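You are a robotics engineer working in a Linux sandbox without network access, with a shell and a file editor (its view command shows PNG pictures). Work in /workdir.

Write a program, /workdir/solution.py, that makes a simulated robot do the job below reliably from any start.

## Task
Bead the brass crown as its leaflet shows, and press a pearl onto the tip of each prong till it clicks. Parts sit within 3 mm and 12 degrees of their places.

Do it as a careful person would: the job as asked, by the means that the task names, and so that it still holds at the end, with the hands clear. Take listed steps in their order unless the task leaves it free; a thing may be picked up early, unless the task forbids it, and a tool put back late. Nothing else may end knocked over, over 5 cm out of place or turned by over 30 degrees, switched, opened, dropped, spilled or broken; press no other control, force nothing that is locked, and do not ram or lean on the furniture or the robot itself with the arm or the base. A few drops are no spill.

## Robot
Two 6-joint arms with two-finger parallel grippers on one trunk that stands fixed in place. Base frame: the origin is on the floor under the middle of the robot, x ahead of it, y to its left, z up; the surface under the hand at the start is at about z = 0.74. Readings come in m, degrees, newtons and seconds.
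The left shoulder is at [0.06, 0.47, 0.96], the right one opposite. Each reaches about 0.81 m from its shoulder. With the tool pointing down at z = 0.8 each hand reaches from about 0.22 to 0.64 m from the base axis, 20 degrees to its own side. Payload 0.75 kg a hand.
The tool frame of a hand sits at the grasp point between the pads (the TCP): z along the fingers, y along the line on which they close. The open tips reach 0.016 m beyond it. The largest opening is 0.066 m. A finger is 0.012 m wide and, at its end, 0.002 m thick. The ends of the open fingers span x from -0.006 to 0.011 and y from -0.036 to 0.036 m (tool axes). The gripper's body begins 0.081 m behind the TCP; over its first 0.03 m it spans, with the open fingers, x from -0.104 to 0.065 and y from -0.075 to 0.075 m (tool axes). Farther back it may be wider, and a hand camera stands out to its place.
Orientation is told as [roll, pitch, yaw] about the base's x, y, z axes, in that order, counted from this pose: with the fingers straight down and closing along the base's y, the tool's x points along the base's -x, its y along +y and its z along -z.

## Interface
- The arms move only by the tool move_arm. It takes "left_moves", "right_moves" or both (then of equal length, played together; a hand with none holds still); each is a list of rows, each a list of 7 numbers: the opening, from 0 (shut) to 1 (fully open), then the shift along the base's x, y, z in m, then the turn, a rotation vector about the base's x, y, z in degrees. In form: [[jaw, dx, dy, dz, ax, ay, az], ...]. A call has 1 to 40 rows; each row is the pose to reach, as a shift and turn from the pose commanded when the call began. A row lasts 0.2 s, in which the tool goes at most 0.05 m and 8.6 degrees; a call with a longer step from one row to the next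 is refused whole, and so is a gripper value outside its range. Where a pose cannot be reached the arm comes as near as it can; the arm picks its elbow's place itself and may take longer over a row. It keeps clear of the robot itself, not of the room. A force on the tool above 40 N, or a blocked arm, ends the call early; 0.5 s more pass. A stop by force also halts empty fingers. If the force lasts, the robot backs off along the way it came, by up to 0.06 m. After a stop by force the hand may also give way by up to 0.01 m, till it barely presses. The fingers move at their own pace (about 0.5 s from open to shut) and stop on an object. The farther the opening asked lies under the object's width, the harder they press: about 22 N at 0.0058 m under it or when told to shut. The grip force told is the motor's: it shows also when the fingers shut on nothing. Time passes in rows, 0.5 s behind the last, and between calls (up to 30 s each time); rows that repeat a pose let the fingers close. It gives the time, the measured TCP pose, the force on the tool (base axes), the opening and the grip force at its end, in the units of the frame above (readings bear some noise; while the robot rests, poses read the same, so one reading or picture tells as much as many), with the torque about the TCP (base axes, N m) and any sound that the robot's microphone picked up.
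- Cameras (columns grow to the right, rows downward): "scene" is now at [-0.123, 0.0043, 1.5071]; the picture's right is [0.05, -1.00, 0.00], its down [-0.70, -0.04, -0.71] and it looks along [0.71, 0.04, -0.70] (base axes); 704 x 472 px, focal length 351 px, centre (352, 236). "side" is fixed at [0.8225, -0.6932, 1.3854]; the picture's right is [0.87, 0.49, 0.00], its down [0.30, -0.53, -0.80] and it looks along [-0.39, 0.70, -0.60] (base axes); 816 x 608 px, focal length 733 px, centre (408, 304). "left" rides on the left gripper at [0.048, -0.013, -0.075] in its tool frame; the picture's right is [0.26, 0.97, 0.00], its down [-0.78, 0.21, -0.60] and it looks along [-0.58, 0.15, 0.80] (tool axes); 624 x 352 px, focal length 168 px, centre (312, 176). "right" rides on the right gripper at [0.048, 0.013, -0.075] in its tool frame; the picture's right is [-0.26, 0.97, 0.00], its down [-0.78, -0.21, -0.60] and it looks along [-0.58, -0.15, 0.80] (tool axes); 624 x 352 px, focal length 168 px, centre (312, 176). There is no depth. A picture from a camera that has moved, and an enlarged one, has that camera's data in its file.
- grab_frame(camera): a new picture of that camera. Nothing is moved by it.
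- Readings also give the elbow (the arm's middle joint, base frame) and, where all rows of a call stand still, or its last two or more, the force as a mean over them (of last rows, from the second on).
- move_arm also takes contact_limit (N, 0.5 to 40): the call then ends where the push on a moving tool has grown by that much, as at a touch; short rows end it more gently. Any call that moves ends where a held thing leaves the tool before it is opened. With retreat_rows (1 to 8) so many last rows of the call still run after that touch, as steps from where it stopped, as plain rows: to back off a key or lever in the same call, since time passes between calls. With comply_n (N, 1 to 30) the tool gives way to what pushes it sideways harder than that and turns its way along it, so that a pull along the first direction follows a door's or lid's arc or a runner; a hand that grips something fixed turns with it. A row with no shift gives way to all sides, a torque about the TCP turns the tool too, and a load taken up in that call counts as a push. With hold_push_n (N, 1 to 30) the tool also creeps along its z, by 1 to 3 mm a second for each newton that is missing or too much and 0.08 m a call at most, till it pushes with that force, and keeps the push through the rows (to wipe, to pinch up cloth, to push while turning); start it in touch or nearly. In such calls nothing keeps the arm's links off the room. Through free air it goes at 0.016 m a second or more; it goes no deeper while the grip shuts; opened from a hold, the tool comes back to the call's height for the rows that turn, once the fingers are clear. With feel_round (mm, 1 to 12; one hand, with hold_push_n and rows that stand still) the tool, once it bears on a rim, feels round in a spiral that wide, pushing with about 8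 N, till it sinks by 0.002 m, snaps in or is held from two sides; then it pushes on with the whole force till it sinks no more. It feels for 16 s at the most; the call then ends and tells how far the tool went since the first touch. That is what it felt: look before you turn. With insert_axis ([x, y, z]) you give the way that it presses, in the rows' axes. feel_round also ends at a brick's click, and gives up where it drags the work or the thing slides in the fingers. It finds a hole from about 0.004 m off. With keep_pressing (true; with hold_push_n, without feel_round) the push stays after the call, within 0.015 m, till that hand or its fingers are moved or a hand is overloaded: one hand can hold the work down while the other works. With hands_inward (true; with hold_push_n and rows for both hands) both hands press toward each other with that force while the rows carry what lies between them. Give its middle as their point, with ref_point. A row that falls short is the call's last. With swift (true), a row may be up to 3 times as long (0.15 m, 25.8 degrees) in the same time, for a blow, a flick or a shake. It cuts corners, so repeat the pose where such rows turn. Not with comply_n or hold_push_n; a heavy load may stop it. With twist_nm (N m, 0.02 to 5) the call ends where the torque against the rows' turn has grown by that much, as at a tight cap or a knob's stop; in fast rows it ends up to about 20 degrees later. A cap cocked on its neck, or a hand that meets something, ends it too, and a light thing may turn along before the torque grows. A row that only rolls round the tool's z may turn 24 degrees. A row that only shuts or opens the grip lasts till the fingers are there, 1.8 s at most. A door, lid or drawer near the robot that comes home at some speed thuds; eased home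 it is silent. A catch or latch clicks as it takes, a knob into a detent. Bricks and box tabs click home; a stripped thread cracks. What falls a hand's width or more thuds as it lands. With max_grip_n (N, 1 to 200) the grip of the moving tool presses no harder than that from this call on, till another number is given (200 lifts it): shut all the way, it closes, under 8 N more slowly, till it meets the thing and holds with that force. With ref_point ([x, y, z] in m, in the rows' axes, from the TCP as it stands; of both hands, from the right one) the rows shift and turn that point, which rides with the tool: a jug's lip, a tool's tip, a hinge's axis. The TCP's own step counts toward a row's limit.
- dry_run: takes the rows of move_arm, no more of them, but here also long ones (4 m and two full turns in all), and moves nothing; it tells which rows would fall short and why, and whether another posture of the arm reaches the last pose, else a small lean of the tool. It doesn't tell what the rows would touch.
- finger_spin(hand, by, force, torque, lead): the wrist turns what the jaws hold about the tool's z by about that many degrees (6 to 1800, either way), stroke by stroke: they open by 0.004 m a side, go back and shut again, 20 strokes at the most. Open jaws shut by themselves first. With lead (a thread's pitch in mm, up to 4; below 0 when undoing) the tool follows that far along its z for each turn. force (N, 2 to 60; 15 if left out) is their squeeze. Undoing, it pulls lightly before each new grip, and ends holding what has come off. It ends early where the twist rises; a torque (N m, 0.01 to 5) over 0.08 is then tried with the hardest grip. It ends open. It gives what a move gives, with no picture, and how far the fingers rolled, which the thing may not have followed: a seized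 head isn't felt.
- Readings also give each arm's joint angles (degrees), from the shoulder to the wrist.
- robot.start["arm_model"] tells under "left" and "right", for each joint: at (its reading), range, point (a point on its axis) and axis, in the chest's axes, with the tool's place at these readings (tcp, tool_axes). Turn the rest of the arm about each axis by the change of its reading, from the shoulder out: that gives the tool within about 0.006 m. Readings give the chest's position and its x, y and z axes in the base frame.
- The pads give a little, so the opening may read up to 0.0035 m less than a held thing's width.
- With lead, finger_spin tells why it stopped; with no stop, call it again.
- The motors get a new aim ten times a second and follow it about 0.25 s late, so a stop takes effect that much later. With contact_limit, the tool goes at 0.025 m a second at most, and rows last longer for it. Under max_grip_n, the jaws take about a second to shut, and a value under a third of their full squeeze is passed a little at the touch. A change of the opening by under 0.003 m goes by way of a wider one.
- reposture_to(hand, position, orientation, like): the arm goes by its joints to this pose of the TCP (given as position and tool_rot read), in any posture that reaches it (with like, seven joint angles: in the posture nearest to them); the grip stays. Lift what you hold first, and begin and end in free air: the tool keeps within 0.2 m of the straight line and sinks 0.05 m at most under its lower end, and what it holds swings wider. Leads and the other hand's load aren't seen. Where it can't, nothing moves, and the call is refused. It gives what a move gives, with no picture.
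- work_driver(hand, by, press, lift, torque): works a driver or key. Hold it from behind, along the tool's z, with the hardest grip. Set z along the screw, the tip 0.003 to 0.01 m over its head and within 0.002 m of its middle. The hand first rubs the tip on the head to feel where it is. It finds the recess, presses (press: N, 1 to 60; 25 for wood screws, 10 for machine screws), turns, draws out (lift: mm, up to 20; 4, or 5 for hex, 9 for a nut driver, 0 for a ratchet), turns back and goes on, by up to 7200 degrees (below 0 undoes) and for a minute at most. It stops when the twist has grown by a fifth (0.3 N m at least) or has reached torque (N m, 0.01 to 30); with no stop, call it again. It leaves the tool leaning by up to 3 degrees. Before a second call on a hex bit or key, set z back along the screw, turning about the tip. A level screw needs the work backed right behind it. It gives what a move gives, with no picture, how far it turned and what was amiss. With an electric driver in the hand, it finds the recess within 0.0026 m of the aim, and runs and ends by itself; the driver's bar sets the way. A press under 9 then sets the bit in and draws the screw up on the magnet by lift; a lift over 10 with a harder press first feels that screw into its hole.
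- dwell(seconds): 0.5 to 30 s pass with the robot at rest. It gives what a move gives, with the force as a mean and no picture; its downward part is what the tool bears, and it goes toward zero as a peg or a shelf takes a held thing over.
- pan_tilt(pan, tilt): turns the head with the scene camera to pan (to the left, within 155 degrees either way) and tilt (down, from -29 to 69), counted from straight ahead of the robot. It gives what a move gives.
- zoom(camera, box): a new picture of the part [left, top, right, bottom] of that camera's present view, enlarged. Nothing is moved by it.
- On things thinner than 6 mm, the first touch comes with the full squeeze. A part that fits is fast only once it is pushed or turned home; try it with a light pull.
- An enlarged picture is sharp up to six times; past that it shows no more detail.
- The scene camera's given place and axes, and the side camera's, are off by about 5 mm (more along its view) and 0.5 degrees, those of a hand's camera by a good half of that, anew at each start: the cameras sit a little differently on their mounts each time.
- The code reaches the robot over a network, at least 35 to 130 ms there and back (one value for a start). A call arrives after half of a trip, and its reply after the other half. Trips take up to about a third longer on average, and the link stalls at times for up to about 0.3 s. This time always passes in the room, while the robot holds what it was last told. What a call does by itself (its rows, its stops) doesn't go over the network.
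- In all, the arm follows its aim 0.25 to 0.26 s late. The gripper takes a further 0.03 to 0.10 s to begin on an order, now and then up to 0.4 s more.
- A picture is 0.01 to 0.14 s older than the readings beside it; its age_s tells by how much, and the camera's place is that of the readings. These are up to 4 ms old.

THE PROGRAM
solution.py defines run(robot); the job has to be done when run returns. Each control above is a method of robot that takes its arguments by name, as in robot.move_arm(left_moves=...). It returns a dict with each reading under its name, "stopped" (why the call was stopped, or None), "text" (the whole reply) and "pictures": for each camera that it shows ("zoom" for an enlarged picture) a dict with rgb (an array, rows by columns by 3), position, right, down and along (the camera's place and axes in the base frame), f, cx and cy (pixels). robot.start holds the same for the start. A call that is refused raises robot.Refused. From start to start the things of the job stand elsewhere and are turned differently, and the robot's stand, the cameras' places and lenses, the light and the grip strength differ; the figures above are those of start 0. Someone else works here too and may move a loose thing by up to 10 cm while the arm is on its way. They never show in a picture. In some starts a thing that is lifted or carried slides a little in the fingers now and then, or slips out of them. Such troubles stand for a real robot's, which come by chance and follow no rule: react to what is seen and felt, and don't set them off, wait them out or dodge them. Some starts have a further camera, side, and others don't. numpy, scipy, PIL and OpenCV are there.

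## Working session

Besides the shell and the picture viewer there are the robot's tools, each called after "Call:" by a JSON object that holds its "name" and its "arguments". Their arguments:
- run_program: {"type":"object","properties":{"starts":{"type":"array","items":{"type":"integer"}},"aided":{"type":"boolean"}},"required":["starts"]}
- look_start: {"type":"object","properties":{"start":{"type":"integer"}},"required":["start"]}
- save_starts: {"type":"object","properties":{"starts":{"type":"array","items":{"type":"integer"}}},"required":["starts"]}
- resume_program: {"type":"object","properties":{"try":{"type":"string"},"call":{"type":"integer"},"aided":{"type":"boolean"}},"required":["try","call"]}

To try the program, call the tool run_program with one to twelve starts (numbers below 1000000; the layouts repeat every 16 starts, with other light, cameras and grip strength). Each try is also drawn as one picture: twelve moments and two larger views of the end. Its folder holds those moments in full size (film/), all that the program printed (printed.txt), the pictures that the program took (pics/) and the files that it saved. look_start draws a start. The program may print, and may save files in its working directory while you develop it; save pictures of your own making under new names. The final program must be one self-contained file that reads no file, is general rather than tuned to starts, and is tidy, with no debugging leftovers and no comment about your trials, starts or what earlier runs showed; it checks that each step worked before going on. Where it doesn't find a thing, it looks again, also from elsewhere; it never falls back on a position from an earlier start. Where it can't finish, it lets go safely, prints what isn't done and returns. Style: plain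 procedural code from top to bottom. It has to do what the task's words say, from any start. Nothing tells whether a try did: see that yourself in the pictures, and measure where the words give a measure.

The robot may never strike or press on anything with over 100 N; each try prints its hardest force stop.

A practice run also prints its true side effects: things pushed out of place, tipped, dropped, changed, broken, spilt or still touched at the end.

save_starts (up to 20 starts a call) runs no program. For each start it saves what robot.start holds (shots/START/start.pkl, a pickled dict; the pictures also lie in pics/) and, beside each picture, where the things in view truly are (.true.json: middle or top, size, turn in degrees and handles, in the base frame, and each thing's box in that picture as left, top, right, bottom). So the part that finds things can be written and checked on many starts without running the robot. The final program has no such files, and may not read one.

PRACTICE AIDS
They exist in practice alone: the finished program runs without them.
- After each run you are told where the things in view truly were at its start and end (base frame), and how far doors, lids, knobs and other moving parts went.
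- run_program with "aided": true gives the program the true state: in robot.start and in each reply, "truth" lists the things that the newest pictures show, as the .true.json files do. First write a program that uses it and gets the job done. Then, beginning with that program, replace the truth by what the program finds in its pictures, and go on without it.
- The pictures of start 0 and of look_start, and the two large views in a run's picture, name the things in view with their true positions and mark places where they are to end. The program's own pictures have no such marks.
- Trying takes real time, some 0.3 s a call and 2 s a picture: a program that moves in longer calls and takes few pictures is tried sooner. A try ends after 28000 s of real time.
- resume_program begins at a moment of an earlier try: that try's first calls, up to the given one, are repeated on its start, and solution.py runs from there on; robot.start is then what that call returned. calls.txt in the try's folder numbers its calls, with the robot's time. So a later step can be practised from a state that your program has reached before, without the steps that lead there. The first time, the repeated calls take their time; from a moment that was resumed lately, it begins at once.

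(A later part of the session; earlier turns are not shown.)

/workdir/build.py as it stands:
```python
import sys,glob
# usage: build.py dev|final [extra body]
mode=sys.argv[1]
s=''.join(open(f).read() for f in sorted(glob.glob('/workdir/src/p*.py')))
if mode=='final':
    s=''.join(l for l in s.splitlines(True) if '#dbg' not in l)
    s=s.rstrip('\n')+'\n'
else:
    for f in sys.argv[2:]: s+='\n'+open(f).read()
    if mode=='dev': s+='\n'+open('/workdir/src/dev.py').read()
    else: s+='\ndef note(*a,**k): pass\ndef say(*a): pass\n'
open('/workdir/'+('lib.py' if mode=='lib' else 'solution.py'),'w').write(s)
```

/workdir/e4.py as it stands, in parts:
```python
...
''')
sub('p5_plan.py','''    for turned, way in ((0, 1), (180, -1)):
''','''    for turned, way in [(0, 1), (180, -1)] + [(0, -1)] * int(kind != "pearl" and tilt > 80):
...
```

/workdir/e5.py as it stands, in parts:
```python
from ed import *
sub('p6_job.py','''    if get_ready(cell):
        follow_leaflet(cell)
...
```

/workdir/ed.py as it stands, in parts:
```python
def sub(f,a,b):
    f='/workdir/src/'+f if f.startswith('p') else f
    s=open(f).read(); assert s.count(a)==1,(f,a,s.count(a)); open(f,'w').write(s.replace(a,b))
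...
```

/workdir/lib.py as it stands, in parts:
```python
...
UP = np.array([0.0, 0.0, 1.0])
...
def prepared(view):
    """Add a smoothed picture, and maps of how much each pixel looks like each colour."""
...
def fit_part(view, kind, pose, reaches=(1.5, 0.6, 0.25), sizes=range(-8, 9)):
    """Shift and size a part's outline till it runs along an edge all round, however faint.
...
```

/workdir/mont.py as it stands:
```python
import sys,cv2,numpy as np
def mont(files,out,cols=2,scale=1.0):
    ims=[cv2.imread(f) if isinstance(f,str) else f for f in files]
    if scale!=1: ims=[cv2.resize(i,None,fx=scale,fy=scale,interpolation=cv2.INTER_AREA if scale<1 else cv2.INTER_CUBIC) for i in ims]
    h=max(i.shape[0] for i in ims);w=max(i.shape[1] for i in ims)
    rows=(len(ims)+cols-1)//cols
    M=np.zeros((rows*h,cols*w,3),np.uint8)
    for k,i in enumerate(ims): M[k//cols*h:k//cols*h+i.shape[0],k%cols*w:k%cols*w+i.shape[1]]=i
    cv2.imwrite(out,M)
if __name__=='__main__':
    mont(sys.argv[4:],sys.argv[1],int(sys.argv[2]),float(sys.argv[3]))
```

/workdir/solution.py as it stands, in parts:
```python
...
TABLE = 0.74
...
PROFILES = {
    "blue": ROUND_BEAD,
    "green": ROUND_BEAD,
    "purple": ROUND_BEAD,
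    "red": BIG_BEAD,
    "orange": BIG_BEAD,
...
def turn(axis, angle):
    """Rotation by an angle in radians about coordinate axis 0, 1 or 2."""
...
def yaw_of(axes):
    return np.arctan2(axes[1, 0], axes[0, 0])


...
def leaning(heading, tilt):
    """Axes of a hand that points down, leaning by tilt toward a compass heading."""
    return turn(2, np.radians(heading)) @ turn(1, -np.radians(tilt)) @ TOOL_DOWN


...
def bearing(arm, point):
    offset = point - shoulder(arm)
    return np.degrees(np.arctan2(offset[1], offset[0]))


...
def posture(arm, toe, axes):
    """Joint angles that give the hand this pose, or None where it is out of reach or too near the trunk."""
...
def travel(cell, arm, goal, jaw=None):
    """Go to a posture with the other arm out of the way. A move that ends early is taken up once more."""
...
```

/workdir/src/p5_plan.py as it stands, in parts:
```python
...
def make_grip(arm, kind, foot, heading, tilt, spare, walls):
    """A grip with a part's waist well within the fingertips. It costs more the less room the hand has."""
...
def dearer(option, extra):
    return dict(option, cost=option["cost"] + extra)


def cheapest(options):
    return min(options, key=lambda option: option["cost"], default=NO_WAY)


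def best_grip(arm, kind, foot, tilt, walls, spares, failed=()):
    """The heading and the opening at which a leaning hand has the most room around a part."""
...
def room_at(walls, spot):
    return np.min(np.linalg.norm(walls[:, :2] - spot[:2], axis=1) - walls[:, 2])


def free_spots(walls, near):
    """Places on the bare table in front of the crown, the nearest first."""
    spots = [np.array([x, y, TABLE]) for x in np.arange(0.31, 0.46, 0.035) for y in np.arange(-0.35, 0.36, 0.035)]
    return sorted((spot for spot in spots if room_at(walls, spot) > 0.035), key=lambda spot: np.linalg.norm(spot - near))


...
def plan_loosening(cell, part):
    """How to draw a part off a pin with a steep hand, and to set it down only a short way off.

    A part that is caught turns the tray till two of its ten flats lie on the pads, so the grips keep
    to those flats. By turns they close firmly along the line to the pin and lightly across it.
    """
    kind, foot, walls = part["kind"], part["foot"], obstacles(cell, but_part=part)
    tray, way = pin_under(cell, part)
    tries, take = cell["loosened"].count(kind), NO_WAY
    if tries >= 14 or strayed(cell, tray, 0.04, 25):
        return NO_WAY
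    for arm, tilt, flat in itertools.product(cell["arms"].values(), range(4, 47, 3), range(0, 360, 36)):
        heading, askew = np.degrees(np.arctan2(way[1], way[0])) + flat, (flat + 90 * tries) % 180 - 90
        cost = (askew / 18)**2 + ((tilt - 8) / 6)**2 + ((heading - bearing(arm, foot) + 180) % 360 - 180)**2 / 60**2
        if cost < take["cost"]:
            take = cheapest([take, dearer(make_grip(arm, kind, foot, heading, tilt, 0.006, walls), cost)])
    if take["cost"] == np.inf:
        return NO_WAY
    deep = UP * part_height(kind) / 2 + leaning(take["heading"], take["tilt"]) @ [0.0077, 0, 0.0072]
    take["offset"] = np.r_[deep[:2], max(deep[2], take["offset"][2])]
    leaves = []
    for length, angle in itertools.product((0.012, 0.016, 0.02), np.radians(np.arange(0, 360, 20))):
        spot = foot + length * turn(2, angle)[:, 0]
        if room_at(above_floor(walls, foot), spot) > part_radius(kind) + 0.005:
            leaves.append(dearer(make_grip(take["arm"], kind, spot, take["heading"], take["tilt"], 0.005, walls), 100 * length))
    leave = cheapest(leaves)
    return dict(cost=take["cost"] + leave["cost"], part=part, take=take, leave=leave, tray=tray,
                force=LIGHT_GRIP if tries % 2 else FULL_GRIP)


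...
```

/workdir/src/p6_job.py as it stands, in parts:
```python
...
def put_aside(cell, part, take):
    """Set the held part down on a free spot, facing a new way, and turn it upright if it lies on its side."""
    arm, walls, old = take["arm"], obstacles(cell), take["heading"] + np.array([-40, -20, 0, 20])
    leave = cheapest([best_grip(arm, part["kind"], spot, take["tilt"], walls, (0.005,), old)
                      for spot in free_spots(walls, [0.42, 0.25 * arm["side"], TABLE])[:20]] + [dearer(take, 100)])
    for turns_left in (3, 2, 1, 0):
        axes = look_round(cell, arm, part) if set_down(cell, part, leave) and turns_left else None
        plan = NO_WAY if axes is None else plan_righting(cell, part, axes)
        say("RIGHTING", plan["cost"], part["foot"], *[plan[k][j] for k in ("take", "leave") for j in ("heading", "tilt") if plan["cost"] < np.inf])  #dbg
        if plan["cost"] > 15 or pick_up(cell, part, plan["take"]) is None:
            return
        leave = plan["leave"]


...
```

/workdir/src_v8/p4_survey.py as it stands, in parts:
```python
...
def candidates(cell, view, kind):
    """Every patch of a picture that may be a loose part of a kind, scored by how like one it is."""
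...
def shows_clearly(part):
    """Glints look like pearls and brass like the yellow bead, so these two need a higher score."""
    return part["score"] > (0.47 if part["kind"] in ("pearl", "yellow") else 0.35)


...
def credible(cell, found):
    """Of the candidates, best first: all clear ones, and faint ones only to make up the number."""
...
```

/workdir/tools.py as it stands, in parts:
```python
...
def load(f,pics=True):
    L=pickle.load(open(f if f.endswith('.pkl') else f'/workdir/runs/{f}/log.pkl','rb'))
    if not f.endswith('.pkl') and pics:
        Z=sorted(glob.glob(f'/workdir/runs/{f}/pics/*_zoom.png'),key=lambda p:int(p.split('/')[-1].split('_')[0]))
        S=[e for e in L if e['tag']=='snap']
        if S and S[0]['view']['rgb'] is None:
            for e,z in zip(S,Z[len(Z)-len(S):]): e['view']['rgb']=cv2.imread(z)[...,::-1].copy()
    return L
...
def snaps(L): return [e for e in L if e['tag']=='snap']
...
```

```bash
cd /workdir; cat > t72.py <<'E'
from tools import *
import sys
for run in sys.argv[1:]:
    L=load(run,False)
    Z=sorted(glob.glob(f'/workdir/runs/{run}/pics/*_zoom.png'),key=lambda p:int(p.split('/')[-1].split('_')[0]))
    S=snaps(L)
    for e,z in zip(S,Z[len(Z)-len(S):]): e['file']=z
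    print('==',run);on=False;out=[];t=0
    def flush():
        global out
        if out: print('   ',' '.join(out if len(out)<10 else out[:5]+out[5:-1:4]+out[-1:]))
        out=[]
    for e in L:
        if e['tag']=='plan':
            flush();on='tray' in e['plan'] and e['plan']['part']['kind']=='red'
            if on: print('try heading %.0f tilt %d force %d'%(e['plan']['take']['heading'],e['plan']['take']['tilt'],e['plan']['force']),end='');held=np.array([-.0077,0,.0025]);t=0
        if not on: continue
        if e['tag']=='call' and e['name']=='dwell': t+=e['kw']['seconds']
        if e['tag']=='snap': s=e
        if e['tag']=='lean':
            v=prepared(dict(s['view'],rgb=cv2.imread(s['file'])[...,::-1].copy()));arm=s['arm']
            ax=v['axes']@arm['lens'].T;toe=v['eye']-ax@(arm['eye']-arm['toe'])
            (_,foot),sh=fit_part(v,'red',(np.eye(3),toe+ax@held),(3,1,.3))
            held=ax.T@(foot-toe);m=1000*ax.T@(foot+UP*0.00973-toe)
            out.append('%d:(%.1f,%.1f)g%.1f'%(t,m[0],m[2],1000*arm['gap']))
    flush()
E
python3 t72.py 070_start304 070_start213 066_start240 066_start213 066_start266
```

```text
== 070_start304
try heading -31 tilt 7 force 200    0:(-6.6,-7.4)g17.7 1:(-6.0,-6.8)g17.5 2:(-5.6,-6.1)g17.5 3:(-5.3,-5.3)g17.5 4:(-4.9,-4.9)g17.4 6:(-4.5,-4.1)g17.4 8:(-4.1,-3.4)g17.4
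try heading -79 tilt 10 force 14    0:(-7.3,-5.7)g18.7 1:(-6.8,-1.6)g18.0 2:(-6.6,-1.6)g17.9 3:(-6.6,0.4)g17.9
try heading -29 tilt 7 force 200    0:(-8.5,-8.2)g17.5 1:(-8.9,-7.0)g17.4 2:(-9.0,-5.8)g17.4 3:(-9.1,-4.9)g17.4 4:(-9.3,-3.7)g17.4
try heading -73 tilt 10 force 14    0:(-7.4,-5.3)g18.5 1:(-7.2,-0.5)g18.0
try heading -33 tilt 7 force 200    0:(-5.4,-7.5)g17.5 1:(-5.3,-5.9)g17.5 2:(-5.2,-5.4)g17.5 3:(-5.2,-4.9)g17.3 4:(-5.0,-4.5)g17.3 6:(-4.7,-4.0)g17.3 8:(-4.5,-3.5)g17.5 10:(-4.4,-3.0)g17.4
try heading -80 tilt 13 force 14    0:(-7.8,-7.7)g18.9 1:(-7.0,-7.4)g18.0 2:(-6.1,-5.0)g17.9 3:(-5.4,-4.7)g17.9 4:(-4.3,-4.1)g18.0
try heading -24 tilt 10 force 200    0:(-5.9,-8.5)g17.1 1:(-5.5,-7.6)g17.6 2:(-5.1,-7.1)g17.6 3:(-4.7,-6.8)g17.5 4:(-4.5,-6.4)g17.7 6:(-4.3,-5.9)g17.5 16:(-3.6,-4.1)g17.5
try heading -72 tilt 10 force 14    0:(-7.9,-7.9)g18.9 1:(-7.0,-7.4)g18.3 2:(-6.2,-6.7)g18.2 3:(-5.0,-6.2)g18.2 4:(-4.2,-5.6)g18.2 6:(-2.7,-4.8)g18.3
try heading -33 tilt 7 force 200    0:(-6.8,-8.7)g17.4 1:(-5.7,-8.1)g17.9 2:(-4.9,-7.5)g18.0 3:(-4.6,-6.6)g18.0 4:(-3.9,-6.1)g18.0 6:(-3.1,-5.1)g17.9
try heading -77 tilt 10 force 14    0:(-7.4,-8.0)g18.8 1:(-5.5,-7.5)g18.2 2:(-4.7,-6.9)g18.3 3:(-4.6,-6.1)g18.3 4:(-4.2,-5.8)g18.3 6:(-3.8,-6.1)g18.3 8:(-2.8,-5.2)g18.3
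try heading -27 tilt 10 force 200    0:(-6.6,-8.4)g17.9 1:(-5.4,-7.8)g17.7 2:(-4.1,-7.2)g17.4 3:(-3.4,-6.9)g18.1 4:(-2.8,-5.8)g17.7
try heading -56 tilt 10 force 14    0:(-7.1,-6.6)g17.7 1:(-6.4,-5.6)g18.4 2:(-5.6,-4.8)g18.4 3:(-5.2,-4.2)g18.4 4:(-4.5,-3.9)g18.2 6:(-4.0,-3.0)g18.2
try heading -18 tilt 7 force 200    0:(-7.9,-9.2)g17.5 1:(-9.1,-8.2)g17.8 2:(-8.3,-6.7)g17.5 3:(-9.1,-6.5)g17.1 4:(-9.1,-6.4)g17.1 6:(-9.1,-6.5)g17.1 16:(-9.2,-6.4)g17.1 32:(-9.2,-6.4)g17.1 52:(-9.1,-6.5)g17.1 84:(-9.2,-6.3)g17.1 144:(-9.5,-5.8)g17.1 204:(-9.3,-5.9)g17.1 264:(-9.3,-5.7)g17.1 294:(-9.2,-5.7)g17.1
== 070_start213
try heading 347 tilt 7 force 200    0:(-8.6,-9.1)g17.2 1:(-8.9,-9.0)g17.2 2:(-8.9,-9.0)g17.2 3:(-8.9,-9.0)g17.2 4:(-8.9,-9.0)g17.2 6:(-8.8,-9.1)g17.2 16:(-9.0,-8.8)g17.1 32:(-9.0,-8.8)g17.1 52:(-9.1,-8.8)g17.1 84:(-9.0,-9.0)g17.1 144:(-9.4,-8.5)g17.2 189:(-9.3,-8.5)g17.2
== 066_start240
try heading -10 tilt 10 force 200    0:(-5.3,-8.8)g18.5 1:(-3.7,-3.2)g18.1
try heading -66 tilt 10 force 14    0:(-7.8,-8.0)g18.9 1:(-7.9,-8.7)g18.5 2:(-7.2,-8.1)g17.6 3:(-7.7,-6.2)g18.1 4:(-7.4,-5.9)g18.1 6:(-8.0,-4.5)g17.7 8:(-6.3,-4.0)g17.8 10:(-4.7,-3.6)g17.8
try heading -34 tilt 7 force 200    0:(-8.7,-9.0)g18.1 1:(-8.5,-7.3)g18.2 2:(-8.7,-6.3)g17.6 3:(-8.7,-5.7)g17.6 4:(-8.4,-5.4)g17.6 6:(-8.7,-4.2)g17.5
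try heading -70 tilt 13 force 14    0:(-7.7,-7.4)g18.1 1:(-8.0,-5.8)g17.8 2:(-7.2,-5.4)g18.2 3:(-8.0,-2.7)g18.3
try heading -34 tilt 10 force 200    0:(-7.6,-7.5)g17.7 1:(-6.0,-7.2)g18.1 2:(-4.9,-6.7)g17.6 3:(-4.3,-5.9)g18.0 4:(-4.0,-5.2)g17.9 6:(-3.5,-4.1)g18.2
try heading -68 tilt 13 force 14    0:(-6.4,-7.0)g17.4 1:(-4.7,-6.9)g18.1 2:(-5.8,-5.3)g18.0 3:(-6.3,-4.4)g17.9 4:(-6.9,-2.5)g17.9 6:(-6.8,-2.0)g17.9
try heading -13 tilt 10 force 200    0:(-7.1,-7.1)g18.9 1:(-6.6,-5.6)g18.3 2:(-6.0,-4.6)g18.0 3:(-5.0,-4.0)g17.9 4:(-4.8,-3.7)g17.7 6:(-5.1,-3.1)g17.7 16:(-5.0,-3.2)g17.7 32:(-5.0,-3.2)g17.7 52:(-5.0,-3.3)g17.7 84:(-5.0,-3.3)g17.7 114:(-5.1,-3.3)g17.7
== 066_start213
try heading 349 tilt 7 force 200    0:(-8.0,-8.0)g17.4 1:(-8.1,-7.9)g17.4 2:(-8.1,-7.9)g17.4 3:(-8.2,-7.7)g17.4 4:(-8.1,-7.9)g17.4 6:(-8.1,-8.0)g17.4 16:(-8.1,-7.9)g17.4 32:(-8.0,-8.1)g17.4 52:(-8.1,-8.1)g17.4 84:(-8.2,-7.9)g17.4 144:(-8.2,-7.8)g17.4 204:(-8.3,-7.8)g17.4 219:(-8.3,-7.9)g17.4
== 066_start266
try heading -20 tilt 7 force 200    0:(-5.5,-6.4)g17.5 1:(-5.5,-6.3)g17.5 2:(-5.5,-6.2)g17.5 3:(-5.5,-6.0)g17.5 4:(-5.5,-5.8)g17.5 6:(-5.6,-5.6)g17.5 16:(-5.8,-4.7)g17.5 32:(-6.2,-3.4)g17.5 52:(-6.7,-2.9)g17.5 84:(-6.8,-2.8)g17.5 144:(-7.0,-2.2)g17.7 159:(-8.6,-1.6)g17.8
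```

```bash
cd /workdir; python3 - <<'E'
from ed import *
sub('p5_plan.py','tries >= 14','tries >= 40')
sub('p6_job.py','''    leave = cheapest([best_grip(arm, part["kind"], spot, take["tilt"], walls, (0.005,), old)
                      for spot in free_spots(walls, [0.42, 0.25 * arm["side"], TABLE])[:20]] + [dearer(take, 100)])
''','''    spots = free_spots(walls, [0.42, 0.25 * arm["side"], TABLE])[:20]
    leave = cheapest([dearer(best_grip(arm, part["kind"], spot, take["tilt"], walls, (0.005,), old), rank / 10)
                      for rank, spot in enumerate(spots)] + [dearer(take, 100)])
''')
E
grep -n "posture(arm" src/p*.py | cut -c1-170; grep -n "shifted(arm" src/p*.py | wc -l; cp -r src src_v9; python3 build.py final; python3 -m pyflakes solution.py 2>&1 | head; wc solution.py; awk 'length>125' solution.py | wc -l; grep -n "say(\|note(" solution.py; python3 -c "import solution"; rm -rf runs/066*/pics runs/067*/pics runs/069*/pics
```

```text
src/p1_arm.py:63:def posture(arm, toe, axes):
src/p1_arm.py:222:        if posture(arm, *goal) is not None:
src/p3_setup.py:14:def rest_posture(arm):
src/p3_setup.py:15:    return posture(arm, np.array([0.3, 0.47 * arm["side"], 0.95]), leaning(0, 5))
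src/p3_setup.py:26:    anchor(cell, arm, posture(arm, np.array([0.33, 0.3 * arm["side"], 0.93]), leaning(-25 * arm["side"], tilt)))
src/p3_setup.py:69:    travel(cell, arm, posture(arm, toe, leaning(bearing(arm, toe), tilt)))
src/p4_survey.py:221:        joints = posture(arm, toe, leaning(bearing(arm, place), -10))
src/p5_plan.py:53:    if any(posture(arm, foot + offset + shift, axes) is None for shift in (0, beyond, beyond + 0.05 * UP)):
src/p5_plan.py:60:                joints=posture(arm, foot + offset, axes), jaw=(width + 2 * spare) / FULL_GAP)
src/p5_plan.py:246:        travel(cell, arm, rest_posture(arm))
src/p6_job.py:373:        move(cell, arm, [rest_posture(arm)])
9
python3.13: No module named pyflakes
 1746 10856 83706 solution.py
2
```

```bash
cd /workdir; python3 - <<'E'
from ed import *
sub('p3_setup.py','''    travel(cell, arm, posture(arm, toe, leaning(bearing(arm, toe), tilt)))
''','''    joints = posture(arm, toe, leaning(bearing(arm, toe), tilt))
    if joints is None or not travel(cell, arm, joints):
        return False
''')
E
python3 build.py final; awk 'length>121 {print FILENAME": "NR": "length}' solution.py; awk 'length>121' solution.py
```

```text
solution.py: 914: 123
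solution.py: 969: 124
solution.py: 1022: 122
solution.py: 1029: 122
solution.py: 1187: 127
solution.py: 1220: 128
        steps = [np.rint(radius * size * turn(2, angle)[:2, 0]).astype(int) for angle in np.radians(np.arange(0, 360, 30))]
        if (shows_clearly(part) or needed) and all(np.linalg.norm(part["foot"] - other["foot"]) > 0.012 for other in parts):
    cell["parts"] = credible(cell, [part for view in views for kind in PROFILES for part in candidates(cell, view, kind)])
    for arm, (x, y) in itertools.product(cell["arms"].values(), ((0.63, 0.12), (0.63, 0.38), (0.42, 0.38), (0.42, 0.12))):
        take, leave = (make_grip(arm, "pearl", middle + axes @ spot, np.degrees(yaw_of(axes @ side)) + way, tilt, 0.007, walls)
            leaves.append(dearer(make_grip(take["arm"], kind, spot, take["heading"], take["tilt"], 0.005, walls), 100 * length))
```

```bash
cd /workdir; python3 - <<'E'
from ed import *
sub('p4_survey.py','''        steps = [np.rint(radius * size * turn(2, angle)[:2, 0]).astype(int) for angle in np.radians(np.arange(0, 360, 30))]
''','''        steps = [np.rint(radius * size * turn(2, k * np.pi / 6)[:2, 0]).astype(int) for k in range(12)]
''')
sub('p4_survey.py','''        if (shows_clearly(part) or needed) and all(np.linalg.norm(part["foot"] - other["foot"]) > 0.012 for other in parts):
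''','''        apart = all(np.linalg.norm(part["foot"] - other["foot"]) > 0.012 for other in parts)
        if apart and (shows_clearly(part) or needed):
''')
sub('p4_survey.py','''    cell["parts"] = credible(cell, [part for view in views for kind in PROFILES for part in candidates(cell, view, kind)])
''','''    found = [part for view in views for kind in PROFILES for part in candidates(cell, view, kind)]
    cell["parts"] = credible(cell, found)
''')
sub('p4_survey.py','''    for arm, (x, y) in itertools.product(cell["arms"].values(), ((0.63, 0.12), (0.63, 0.38), (0.42, 0.38), (0.42, 0.12))):
''','''    quarters = (0.63, 0.12), (0.63, 0.38), (0.42, 0.38), (0.42, 0.12)
    for arm, (x, y) in itertools.product(cell["arms"].values(), quarters):
''')
sub('p5_plan.py','''        take, leave = (make_grip(arm, "pearl", middle + axes @ spot, np.degrees(yaw_of(axes @ side)) + way, tilt, 0.007, walls)
                       for axes, middle in (cell["trays"][name], cell["homes"][name]))
''','''        take, leave = (
            make_grip(arm, "pearl", middle + axes @ spot, np.degrees(yaw_of(axes @ side)) + way, tilt, 0.007, walls)
            for axes, middle in (cell["trays"][name], cell["homes"][name]))
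''')
sub('p5_plan.py','''            leaves.append(dearer(make_grip(take["arm"], kind, spot, take["heading"], take["tilt"], 0.005, walls), 100 * length))
''','''            leave = make_grip(take["arm"], kind, spot, take["heading"], take["tilt"], 0.005, walls)
            leaves.append(dearer(leave, 100 * length))
''')
E
python3 build.py final; awk 'length>120' solution.py; python3 -c "import solution"; grep -n -B3 -A2 "^# -----" solution.py | head -70; rm -rf src_v9; cp -r src src_v9; cp solution.py final_v9.py
```

```text
    return sorted((spot for spot in spots if room_at(walls, spot) > 0.035), key=lambda spot: np.linalg.norm(spot - near))
81-              [3.98, 5.14, 6.12, 6.86, 7.31, 7.49, 7.37, 6.96, 6.29, 5.34, 4.21, 2.9, 1.48, 0]),
82-}
83-
84:# ---------------------------------------------------------------- geometry
85-
86-def unit(v):
--
186-    return posture_near(arm, joints, toe + shift, axes)
187-
188-
189:# ---------------------------------------------------------------- moving the soft arms
190-
191-def read_pose(reply, name):
--
352-    return np.array([np.cross(across, UP), across, UP])
353-
354-
355:# ---------------------------------------------------------------- pictures
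356-
357-def picture_axes(picture):
--
453-    cv2.polylines(view["hidden"], [hull], True, 1.0, 7)
454-
455-
456:# ---------------------------------------------------------------- models and their outlines
457-
458-def silhouette(view, body, pose, count):
--
547-    return points, normals * np.sign((normals * in_picture(outward)).sum(1))[:, None], colours
548-
549-
550:# ---------------------------------------------------------------- fitting models to pictures
551-
552-def slide(view, outline, detail, pose, reach):
--
724-        fits.append((share + 0.5 * np.clip(hole, 0, 0.4) + 0.09 * (tilt == 0), (axes, middle - waist), share))
725-    return max(fits, key=lambda fitted: fitted[0])[1:]
726-
727:# ---------------------------------------------------------------- getting ready
728-
729-def optics(picture):
--
814-        arm["bias"], arm["shift"] = arm["bias"] + step[:6], arm["shift"] + step[6:]
815-    return True
816-
817:# ---------------------------------------------------------------- surveying the table
818-
819-def from_above(views, colour, height):
--
1043-                            for other in cell["parts"])]
1044-            cell["parts"] = credible(cell, cell["parts"] + found)
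1045-
1046:# ---------------------------------------------------------------- choosing grips and paths
1047-
1048-def obstacles(cell, but_part=None, but_prong=None):
--
1293-
1294-
1295-
1296:# ---------------------------------------------------------------- picking up and setting down
1297-
1298-def locate(cell, arm, kind, foot, reach, enough):
--
1517-        let_go(cell, arm, take["jaw"])
1518-
1519-
1520:# ---------------------------------------------------------------- threading
1521-
1522-def hide_threaded(cell, view, crown):
--
```

```bash
cd /workdir; python3 - <<'E'
from ed import *
sub('p5_plan.py','''    return sorted((spot for spot in spots if room_at(walls, spot) > 0.035), key=lambda spot: np.linalg.norm(spot - near))
''','''    spots = [spot for spot in spots if room_at(walls, spot) > 0.035]
    return sorted(spots, key=lambda spot: np.linalg.norm(spot - near))
''')
sub('build.py',"s=''.join(open(f).read() for f in sorted(glob.glob('/workdir/src/p*.py')))","s='\\n\\n\\n'.join(open(f).read().strip('\\n') for f in sorted(glob.glob('/workdir/src/p*.py')))+'\\n'")
E
python3 build.py final; python3 - <<'E'
import ast,re
s=open('/workdir/solution.py').read();t=ast.parse(s)
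names=[n.name for n in t.body if isinstance(n,ast.FunctionDef)]+[x.id for n in t.body if isinstance(n,ast.Assign) for tg in n.targets for x in ast.walk(tg) if isinstance(x,ast.Name)]
print([n for n in names if len(re.findall(r'\b'+n+r'\b',s))<2])
for f in t.body:
    if isinstance(f,ast.FunctionDef):
        st={x.id for x in ast.walk(f) if isinstance(x,ast.Name) and isinstance(x.ctx,ast.Store)}|{a.arg for a in f.args.args}
        ld={x.id for x in ast.walk(f) if isinstance(x,ast.Name) and isinstance(x.ctx,ast.Load)}
        if st-ld-{'_'}: print(f.name,st-ld)
print(len(re.findall(r'\n\n\n\n',s)))
E
rm -rf src_v9; cp -r src src_v9; cp solution.py final_v9.py
```

```text
[]
0
```

Call:
{"name": "run_program", "arguments": {"starts": [96,97,98,99,100,101,102,103]}}

```text
start 96: the program ran to its end; ended at 989 s after 584 calls; force stops 0; side effects: none; picture: runs/076_start96/film.png
truly, at the start (base frame, m): blue crown bead middle [0.414, 0.231, 0.747], turned -51.0 degrees; green crown bead middle [0.465, 0.238, 0.747], turned 153.0 degrees; red crown bead middle [0.388, 0.153, 0.749], turned 123.0 degrees; green crown bead middle [0.602, 0.353, 0.747], turned 108.0 degrees; red crown bead middle [0.435, -0.115, 0.749], turned -16.0 degrees; yellow crown bead middle [0.457, 0.307, 0.745], turned -120.0 degrees; red crown bead middle [0.578, 0.165, 0.756], turned 46.0 degrees; green crown bead middle [0.661, 0.337, 0.747], turned 171.0 degrees; blue crown bead middle [0.457, 0.076, 0.747], turned 129.0 degrees; pearl middle [0.61, -0.302, 0.753], turned -147.0 degrees; pearl middle [0.528, -0.299, 0.753], turned 169.0 degrees; pearl middle [0.426, -0.294, 0.747], turned 79.0 degrees; pearl middle [0.654, -0.236, 0.753], turned -150.0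 degrees; pearl middle [0.438, -0.249, 0.747], turned -5.0 degrees; pearl middle [0.427, -0.159, 0.747], turned 171.0 degrees; pearl middle [0.416, -0.381, 0.747], turned 136.0 degrees
truly, at the end (base frame, m): blue crown bead middle [0.559, 0.028, 0.789], turned -68.0 degrees; green crown bead middle [0.522, -0.107, 0.789], turned 109.0 degrees; red crown bead middle [0.502, -0.01, 0.791], turned 123.0 degrees; green crown bead middle [0.493, -0.044, 0.789], turned 74.0 degrees; red crown bead middle [0.5, -0.079, 0.791], turned -22.0 degrees; yellow crown bead middle [0.493, -0.045, 0.821], turned -148.0 degrees; red crown bead middle [0.492, -0.045, 0.806], turned 63.0 degrees; green crown bead middle [0.526, 0.016, 0.789], turned 138.0 degrees; blue crown bead middle [0.554, -0.122, 0.789], turned 117.0 degrees; pearl middle [0.526, 0.016, 0.805], turned -136.0 degrees; pearl middle [0.559, 0.028, 0.805], turned -136.0 degrees; pearl middle [0.5, -0.08, 0.809], turned 97.0 degrees; pearl middle [0.502, -0.011, 0.809], turned 173.0 degrees; pearl middle [0.522, -0.107, 0.805], turned 3.0 degrees; pearl middle [0.554, -0.122, 0.805], turned 176.0 degrees; pearl middle [0.493, -0.045, 0.835], turned 166.0 degrees
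The crown is beaded and every pearl is pressed home.

start 97: the program ran to its end; ended at 763 s after 423 calls; force stops 0; side effects: none; picture: runs/076_start97/film.png
truly, at the start (base frame, m): blue crown bead middle [0.443, 0.0, 0.747], turned -33.0 degrees; green crown bead middle [0.461, 0.234, 0.747], turned -12.0 degrees; red crown bead middle [0.349, -0.014, 0.749], turned 34.0 degrees; green crown bead middle [0.625, 0.233, 0.753], turned 29.0 degrees; red crown bead middle [0.711, 0.217, 0.749], turned -167.0 degrees; yellow crown bead middle [0.405, -0.043, 0.745], turned -97.0 degrees; red crown bead middle [0.351, 0.092, 0.749], turned -162.0 degrees; green crown bead middle [0.489, 0.352, 0.747], turned 40.0 degrees; blue crown bead middle [0.363, 0.281, 0.747], turned 117.0 degrees; pearl middle [0.451, -0.342, 0.747], turned -137.0 degrees; pearl middle [0.404, -0.259, 0.747], turned 87.0 degrees; pearl middle [0.445, -0.045, 0.747], turned 18.0 degrees; pearl middle [0.515, -0.229, 0.753], turned 89.0 degrees; pearl middle [0.646, -0.41, 0.747], turned 67.0 degrees; pearl middle [0.348, -0.224, 0.747], turned -60.0 degrees; pearl middle [0.547, -0.361, 0.753], turned 21.0 degrees
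truly, at the end (base frame, m): blue crown bead middle [0.555, -0.125, 0.789], turned -43.0 degrees; green crown bead middle [0.524, 0.012, 0.789], turned -21.0 degrees; red crown bead middle [0.5, -0.084, 0.791], turned 13.0 degrees; green crown bead middle [0.523, -0.111, 0.789], turned -9.0 degrees; red crown bead middle [0.492, -0.049, 0.806], turned 164.0 degrees; yellow crown bead middle [0.492, -0.049, 0.821], turned -103.0 degrees; red crown bead middle [0.501, -0.015, 0.791], turned -156.0 degrees; green crown bead middle [0.492, -0.049, 0.789], turned 13.0 degrees; blue crown bead middle [0.557, 0.025, 0.789], turned 105.0 degrees; pearl middle [0.501, -0.084, 0.809], turned -116.0 degrees; pearl middle [0.523, -0.111, 0.805], turned 94.0 degrees; pearl middle [0.557, 0.025, 0.805], turned 30.0 degrees; pearl middle [0.525, 0.012, 0.805], turned 152.0 degrees; pearl middle [0.493, -0.049, 0.835], turned 105.0 degrees; pearl middle [0.556, -0.125, 0.805], turned -50.0 degrees; pearl middle [0.501, -0.015, 0.809], turned -11.0 degrees
The crown is beaded and every pearl is pressed home.

start 98: the program ran to its end; ended at 1075 s after 602 calls; force stops 0; side effects: none; picture: runs/076_start98/film.png
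truly, at the start (base frame, m): blue crown bead middle [0.539, 0.266, 0.753], turned -148.0 degrees; green crown bead middle [0.519, 0.163, 0.747], turned -169.0 degrees; red crown bead middle [0.594, 0.435, 0.749], turned 157.0 degrees; green crown bead middle [0.623, 0.223, 0.754], turned -151.0 degrees; red crown bead middle [0.696, 0.37, 0.749], turned 105.0 degrees; yellow crown bead middle [0.538, 0.328, 0.751], turned -159.0 degrees; red crown bead middle [0.643, 0.429, 0.749], turned 33.0 degrees; green crown bead middle [0.438, 0.118, 0.747], turned 63.0 degrees; blue crown bead middle [0.386, 0.256, 0.747], turned -18.0 degrees; pearl middle [0.423, -0.166, 0.747], turned 80.0 degrees; pearl middle [0.514, -0.069, 0.747], turned -124.0 degrees; pearl middle [0.401, 0.011, 0.747], turned -123.0 degrees; pearl middle [0.365, -0.106, 0.747], turned -79.0 degrees; pearl middle [0.403, -0.28, 0.747], turned -26.0 degrees; pearl middle [0.545, -0.141, 0.753], turned -112.0 degrees; pearl middle [0.544, -0.23, 0.753], turned 58.0 degrees
truly, at the end (base frame, m): blue crown bead middle [0.555, 0.126, 0.789], turned -165.0 degrees; green crown bead middle [0.522, 0.112, 0.789], turned -131.0 degrees; red crown bead middle [0.5, 0.085, 0.791], turned 122.0 degrees; green crown bead middle [0.526, -0.011, 0.789], turned 174.0 degrees; red crown bead middle [0.503, 0.015, 0.791], turned 58.0 degrees; yellow crown bead middle [0.493, 0.049, 0.821], turned 162.0 degrees; red crown bead middle [0.493, 0.049, 0.806], turned -8.0 degrees; green crown bead middle [0.493, 0.049, 0.789], turned 81.0 degrees; blue crown bead middle [0.559, -0.024, 0.789], turned -54.0 degrees; pearl middle [0.502, 0.015, 0.809], turned 86.0 degrees; pearl middle [0.554, 0.126, 0.805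], turned -125.0 degrees; pearl middle [0.559, -0.024, 0.805], turned -129.0 degrees; pearl middle [0.526, -0.011, 0.805], turned -78.0 degrees; pearl middle [0.493, 0.049, 0.835], turned -1.0 degrees; pearl middle [0.522, 0.112, 0.805], turned -112.0 degrees; pearl middle [0.5, 0.084, 0.809], turned 57.0 degrees
The crown is beaded and every pearl is pressed home.

start 99: the program ran to its end; ended at 939 s after 553 calls; force stops 0; side effects: none; picture: runs/076_start99/film.png
truly, at the start (base frame, m): blue crown bead middle [0.647, 0.241, 0.753], turned -137.0 degrees; green crown bead middle [0.445, 0.145, 0.747], turned -137.0 degrees; red crown bead middle [0.567, 0.411, 0.749], turned -164.0 degrees; green crown bead middle [0.432, 0.316, 0.747], turned 108.0 degrees; red crown bead middle [0.471, 0.437, 0.749], turned 74.0 degrees; yellow crown bead middle [0.646, 0.456, 0.745], turned 101.0 degrees; red crown bead middle [0.345, 0.327, 0.749], turned 165.0 degrees; green crown bead middle [0.461, 0.377, 0.747], turned -175.0 degrees; blue crown bead middle [0.43, 0.2, 0.747], turned 0.0 degrees; pearl middle [0.669, -0.227, 0.747], turned 143.0 degrees; pearl middle [0.394, 0.027, 0.747], turned -150.0 degrees; pearl middle [0.611, -0.353, 0.747], turned 118.0 degrees; pearl middle [0.504, -0.111, 0.753], turned 88.0 degrees; pearl middle [0.41, -0.228, 0.747], turned -169.0 degrees; pearl middle [0.414, -0.316, 0.747], turned 5.0 degrees; pearl middle [0.626, -0.146, 0.753], turned 2.0 degrees
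truly, at the end (base frame, m): blue crown bead middle [0.557, -0.027, 0.789], turned 166.0 degrees; green crown bead middle [0.525, -0.012, 0.789], turned -159.0 degrees; red crown bead middle [0.502, 0.083, 0.791], turned 161.0 degrees; green crown bead middle [0.526, 0.11, 0.789], turned 95.0 degrees; red crown bead middle [0.502, 0.014, 0.791], turned 26.0 degrees; yellow crown bead middle [0.494, 0.049, 0.821], turned 59.0 degrees; red crown bead middle [0.494, 0.049, 0.806], turned 167.0 degrees; green crown bead middle [0.494, 0.05, 0.789], turned 161.0 degrees; blue crown bead middle [0.559, 0.123, 0.789], turned 25.0 degrees; pearl middle [0.558, -0.027, 0.805], turned -174.0 degrees; pearl middle [0.559, 0.123, 0.805], turned -132.0 degrees; pearl middle [0.494, 0.049, 0.835], turned 157.0 degrees; pearl middle [0.526, 0.11, 0.805], turned 143.0 degrees; pearl middle [0.525, -0.013, 0.805], turned -161.0 degrees; pearl middle [0.502, 0.014, 0.809], turned 27.0 degrees; pearl middle [0.503, 0.083, 0.809], turned 69.0 degrees
The crown is beaded and every pearl is pressed home.

start 100: the program ran to its end; ended at 831 s after 473 calls; force stops 0; side effects: none; picture: runs/076_start100/film.png
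truly, at the start (base frame, m): blue crown bead middle [0.499, 0.174, 0.747], turned 69.0 degrees; green crown bead middle [0.425, 0.329, 0.747], turned 102.0 degrees; red crown bead middle [0.623, 0.293, 0.755], turned 107.0 degrees; green crown bead middle [0.614, 0.168, 0.747], turned -81.0 degrees; red crown bead middle [0.441, 0.268, 0.749], turned 154.0 degrees; yellow crown bead middle [0.474, 0.487, 0.745], turned 117.0 degrees; red crown bead middle [0.691, 0.363, 0.749], turned 142.0 degrees; green crown bead middle [0.396, 0.227, 0.747], turned -44.0 degrees; blue crown bead middle [0.617, 0.473, 0.747], turned 114.0 degrees; pearl middle [0.461, -0.084, 0.747], turned 122.0 degrees; pearl middle [0.435, -0.235, 0.747], turned 52.0 degrees; pearl middle [0.568, -0.25, 0.753], turned 124.0 degrees; pearl middle [0.409, -0.34, 0.747], turned 1.0 degrees; pearl middle [0.366, -0.268, 0.747], turned -128.0 degrees; pearl middle [0.506, -0.147, 0.753], turned 17.0 degrees; pearl middle [0.374, 0.024, 0.747], turned 27.0 degrees
truly, at the end (base frame, m): blue crown bead middle [0.56, -0.025, 0.789], turned 105.0 degrees; green crown bead middle [0.496, 0.05, 0.789], turned 91.0 degrees; red crown bead middle [0.496, 0.05, 0.806], turned 82.0 degrees; green crown bead middle [0.527, -0.012, 0.789], turned -68.0 degrees; red crown bead middle [0.504, 0.015, 0.791], turned 116.0 degrees; yellow crown bead middle [0.496, 0.05, 0.821], turned 67.0 degrees; red crown bead middle [0.504, 0.084, 0.791], turned 110.0 degrees; green crown bead middle [0.527, 0.111, 0.789], turned -44.0 degrees; blue crown bead middle [0.56, 0.125, 0.789], turned 68.0 degrees; pearl middle [0.528, 0.111, 0.805], turned 139.0 degrees; pearl middle [0.56, -0.025, 0.805], turned 70.0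 degrees; pearl middle [0.527, -0.012, 0.805], turned 148.0 degrees; pearl middle [0.496, 0.05, 0.835], turned 31.0 degrees; pearl middle [0.504, 0.015, 0.809], turned -114.0 degrees; pearl middle [0.504, 0.085, 0.809], turned 73.0 degrees; pearl middle [0.56, 0.125, 0.805], turned 43.0 degrees
The crown is beaded and every pearl is pressed home.

start 101: the program ran to its end; ended at 1066 s after 516 calls; force stops 0; side effects: none; picture: runs/076_start101/film.png
truly, at the start (base frame, m): blue crown bead middle [0.432, 0.099, 0.747], turned 105.0 degrees; green crown bead middle [0.449, -0.008, 0.747], turned 128.0 degrees; red crown bead middle [0.339, 0.136, 0.749], turned -117.0 degrees; green crown bead middle [0.547, 0.389, 0.747], turned 155.0 degrees; red crown bead middle [0.526, 0.256, 0.756], turned 54.0 degrees; yellow crown bead middle [0.446, -0.067, 0.745], turned -53.0 degrees; red crown bead middle [0.599, 0.338, 0.749], turned 74.0 degrees; green crown bead middle [0.439, 0.146, 0.747], turned -96.0 degrees; blue crown bead middle [0.477, 0.357, 0.747], turned -35.0 degrees; pearl middle [0.451, -0.427, 0.747], turned -97.0 degrees; pearl middle [0.525, -0.439, 0.747], turned 62.0 degrees; pearl middle [0.565, -0.431, 0.747], turned 44.0 degrees; pearl middle [0.408, -0.133, 0.747], turned 129.0 degrees; pearl middle [0.349, -0.256, 0.747], turned 147.0 degrees; pearl middle [0.44, -0.186, 0.747], turned -72.0 degrees; pearl middle [0.659, -0.171, 0.747], turned -122.0 degrees
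truly, at the end (base frame, m): blue crown bead middle [0.554, -0.125, 0.789], turned 89.0 degrees; green crown bead middle [0.522, -0.111, 0.789], turned 114.0 degrees; red crown bead middle [0.499, -0.083, 0.791], turned -143.0 degrees; green crown bead middle [0.492, -0.048, 0.789], turned 122.0 degrees; red crown bead middle [0.492, -0.048, 0.806], turned 39.0 degrees; yellow crown bead middle [0.492, -0.048, 0.821], turned -62.0 degrees; red crown bead middle [0.502, -0.014, 0.791], turned 40.0 degrees; green crown bead middle [0.525, 0.013, 0.789], turned -100.0 degrees; blue crown bead middle [0.558, 0.025, 0.789], turned -93.0 degrees; pearl middle [0.522, -0.111, 0.805], turned -63.0 degrees; pearl middle [0.492, -0.048, 0.835], turned 105.0 degrees; pearl middle [0.5, -0.083, 0.809], turned 85.0 degrees; pearl middle [0.558, 0.025, 0.805], turned 147.0 degrees; pearl middle [0.554, -0.125, 0.805], turned 161.0 degrees; pearl middle [0.525, 0.012, 0.805], turned -45.0 degrees; pearl middle [0.501, -0.014, 0.809], turned -104.0 degrees
The crown is beaded and every pearl is pressed home.

start 102: the program ran to its end; ended at 948 s after 524 calls; force stops 0; side effects: none; picture: runs/076_start102/film.png
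truly, at the start (base frame, m): blue crown bead middle [0.631, 0.228, 0.753], turned -58.0 degrees; green crown bead middle [0.388, 0.101, 0.747], turned 159.0 degrees; red crown bead middle [0.533, 0.228, 0.755], turned -101.0 degrees; green crown bead middle [0.461, 0.121, 0.747], turned 29.0 degrees; red crown bead middle [0.65, 0.098, 0.755], turned 40.0 degrees; yellow crown bead middle [0.414, 0.187, 0.745], turned -31.0 degrees; red crown bead middle [0.533, 0.123, 0.755], turned -166.0 degrees; green crown bead middle [0.401, -0.076, 0.747], turned 176.0 degrees; blue crown bead middle [0.539, 0.365, 0.747], turned 151.0 degrees; pearl middle [0.682, -0.264, 0.747], turned -44.0 degrees; pearl middle [0.429, -0.442, 0.747], turned -37.0 degrees; pearl middle [0.628, -0.314, 0.753], turned -64.0 degrees; pearl middle [0.507, -0.243, 0.753], turned 87.0 degrees; pearl middle [0.406, -0.005, 0.747], turned 63.0 degrees; pearl middle [0.4, -0.336, 0.747], turned 162.0 degrees; pearl middle [0.438, -0.366, 0.747], turned 159.0 degrees
truly, at the end (base frame, m): blue crown bead middle [0.559, -0.125, 0.789], turned -96.0 degrees; green crown bead middle [0.524, 0.01, 0.789], turned 161.0 degrees; red crown bead middle [0.501, -0.017, 0.791], turned -103.0 degrees; green crown bead middle [0.493, -0.052, 0.789], turned 30.0 degrees; red crown bead middle [0.493, -0.051, 0.806], turned 58.0 degrees; yellow crown bead middle [0.493, -0.051, 0.821], turned -44.0 degrees; red crown bead middle [0.502, -0.086, 0.791], turned 150.0 degrees; green crown bead middle [0.526, -0.112, 0.789], turned 167.0 degrees; blue crown bead middle [0.556, 0.025, 0.789], turned 124.0 degrees; pearl middle [0.559, -0.125, 0.805], turned -10.0 degrees; pearl middle [0.494, -0.052,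 0.835], turned 5.0 degrees; pearl middle [0.523, 0.01, 0.805], turned -7.0 degrees; pearl middle [0.501, -0.017, 0.809], turned 138.0 degrees; pearl middle [0.556, 0.025, 0.805], turned 72.0 degrees; pearl middle [0.526, -0.112, 0.805], turned -175.0 degrees; pearl middle [0.503, -0.086, 0.809], turned -172.0 degrees
The crown is beaded and every pearl is pressed home.

start 103: the program ran to its end; ended at 825 s after 490 calls; force stops 0; side effects: none; picture: runs/076_start103/film.png
truly, at the start (base frame, m): blue crown bead middle [0.526, 0.347, 0.747], turned 178.0 degrees; red crown bead middle [0.625, 0.12, 0.755], turned -40.0 degrees; green crown bead middle [0.36, 0.122, 0.747], turned 147.0 degrees; red crown bead middle [0.531, 0.071, 0.749], turned -161.0 degrees; yellow crown bead middle [0.431, 0.192, 0.745], turned -35.0 degrees; red crown bead middle [0.631, 0.18, 0.755], turned -45.0 degrees; green crown bead middle [0.446, 0.118, 0.747], turned -44.0 degrees; blue crown bead middle [0.678, 0.285, 0.747], turned -77.0 degrees; pearl middle [0.616, -0.363, 0.753], turned 69.0 degrees; pearl middle [0.419, 0.059, 0.747], turned 61.0 degrees; pearl middle [0.508, -0.279, 0.753], turned -116.0 degrees; pearl middle [0.421, -0.028, 0.747], turned -127.0 degrees; pearl middle [0.409, -0.246, 0.747], turned 49.0 degrees; pearl middle [0.529, -0.448, 0.747], turned -97.0 degrees; pearl middle [0.445, -0.104, 0.747], turned 64.0 degrees; brass crown middle [0.568, -0.05, 0.796], turned -90.0 degrees
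truly, at the end (base frame, m): blue crown bead middle [0.559, 0.028, 0.789], turned 146.0 degrees; green crown bead middle [0.518, -0.107, 0.789], turned 104.0 degrees; red crown bead middle [0.501, -0.01, 0.791], turned -75.0 degrees; green crown bead middle [0.491, -0.044, 0.789], turned 154.0 degrees; red crown bead middle [0.491, -0.044, 0.806], turned -124.0 degrees; yellow crown bead middle [0.491, -0.044, 0.821], turned -48.0 degrees; red crown bead middle [0.497, -0.078, 0.791], turned -105.0 degrees; green crown bead middle [0.526, 0.016, 0.789], turned -46.0 degrees; blue crown bead middle [0.55, -0.122, 0.789], turned -122.0 degrees; pearl middle [0.497, -0.078, 0.809], turned 101.0 degrees; pearl middle [0.559, 0.027, 0.805], turned 72.0 degrees; pearl middle [0.501, -0.01, 0.809], turned -68.0 degrees; pearl middle [0.526, 0.016, 0.805], turned -117.0 degrees; pearl middle [0.518, -0.107, 0.805], turned 59.0 degrees; pearl middle [0.491, -0.044, 0.835], turned -59.0 degrees; pearl middle [0.55, -0.122, 0.805], turned 70.0 degrees
The crown is beaded and every pearl is pressed home.
```

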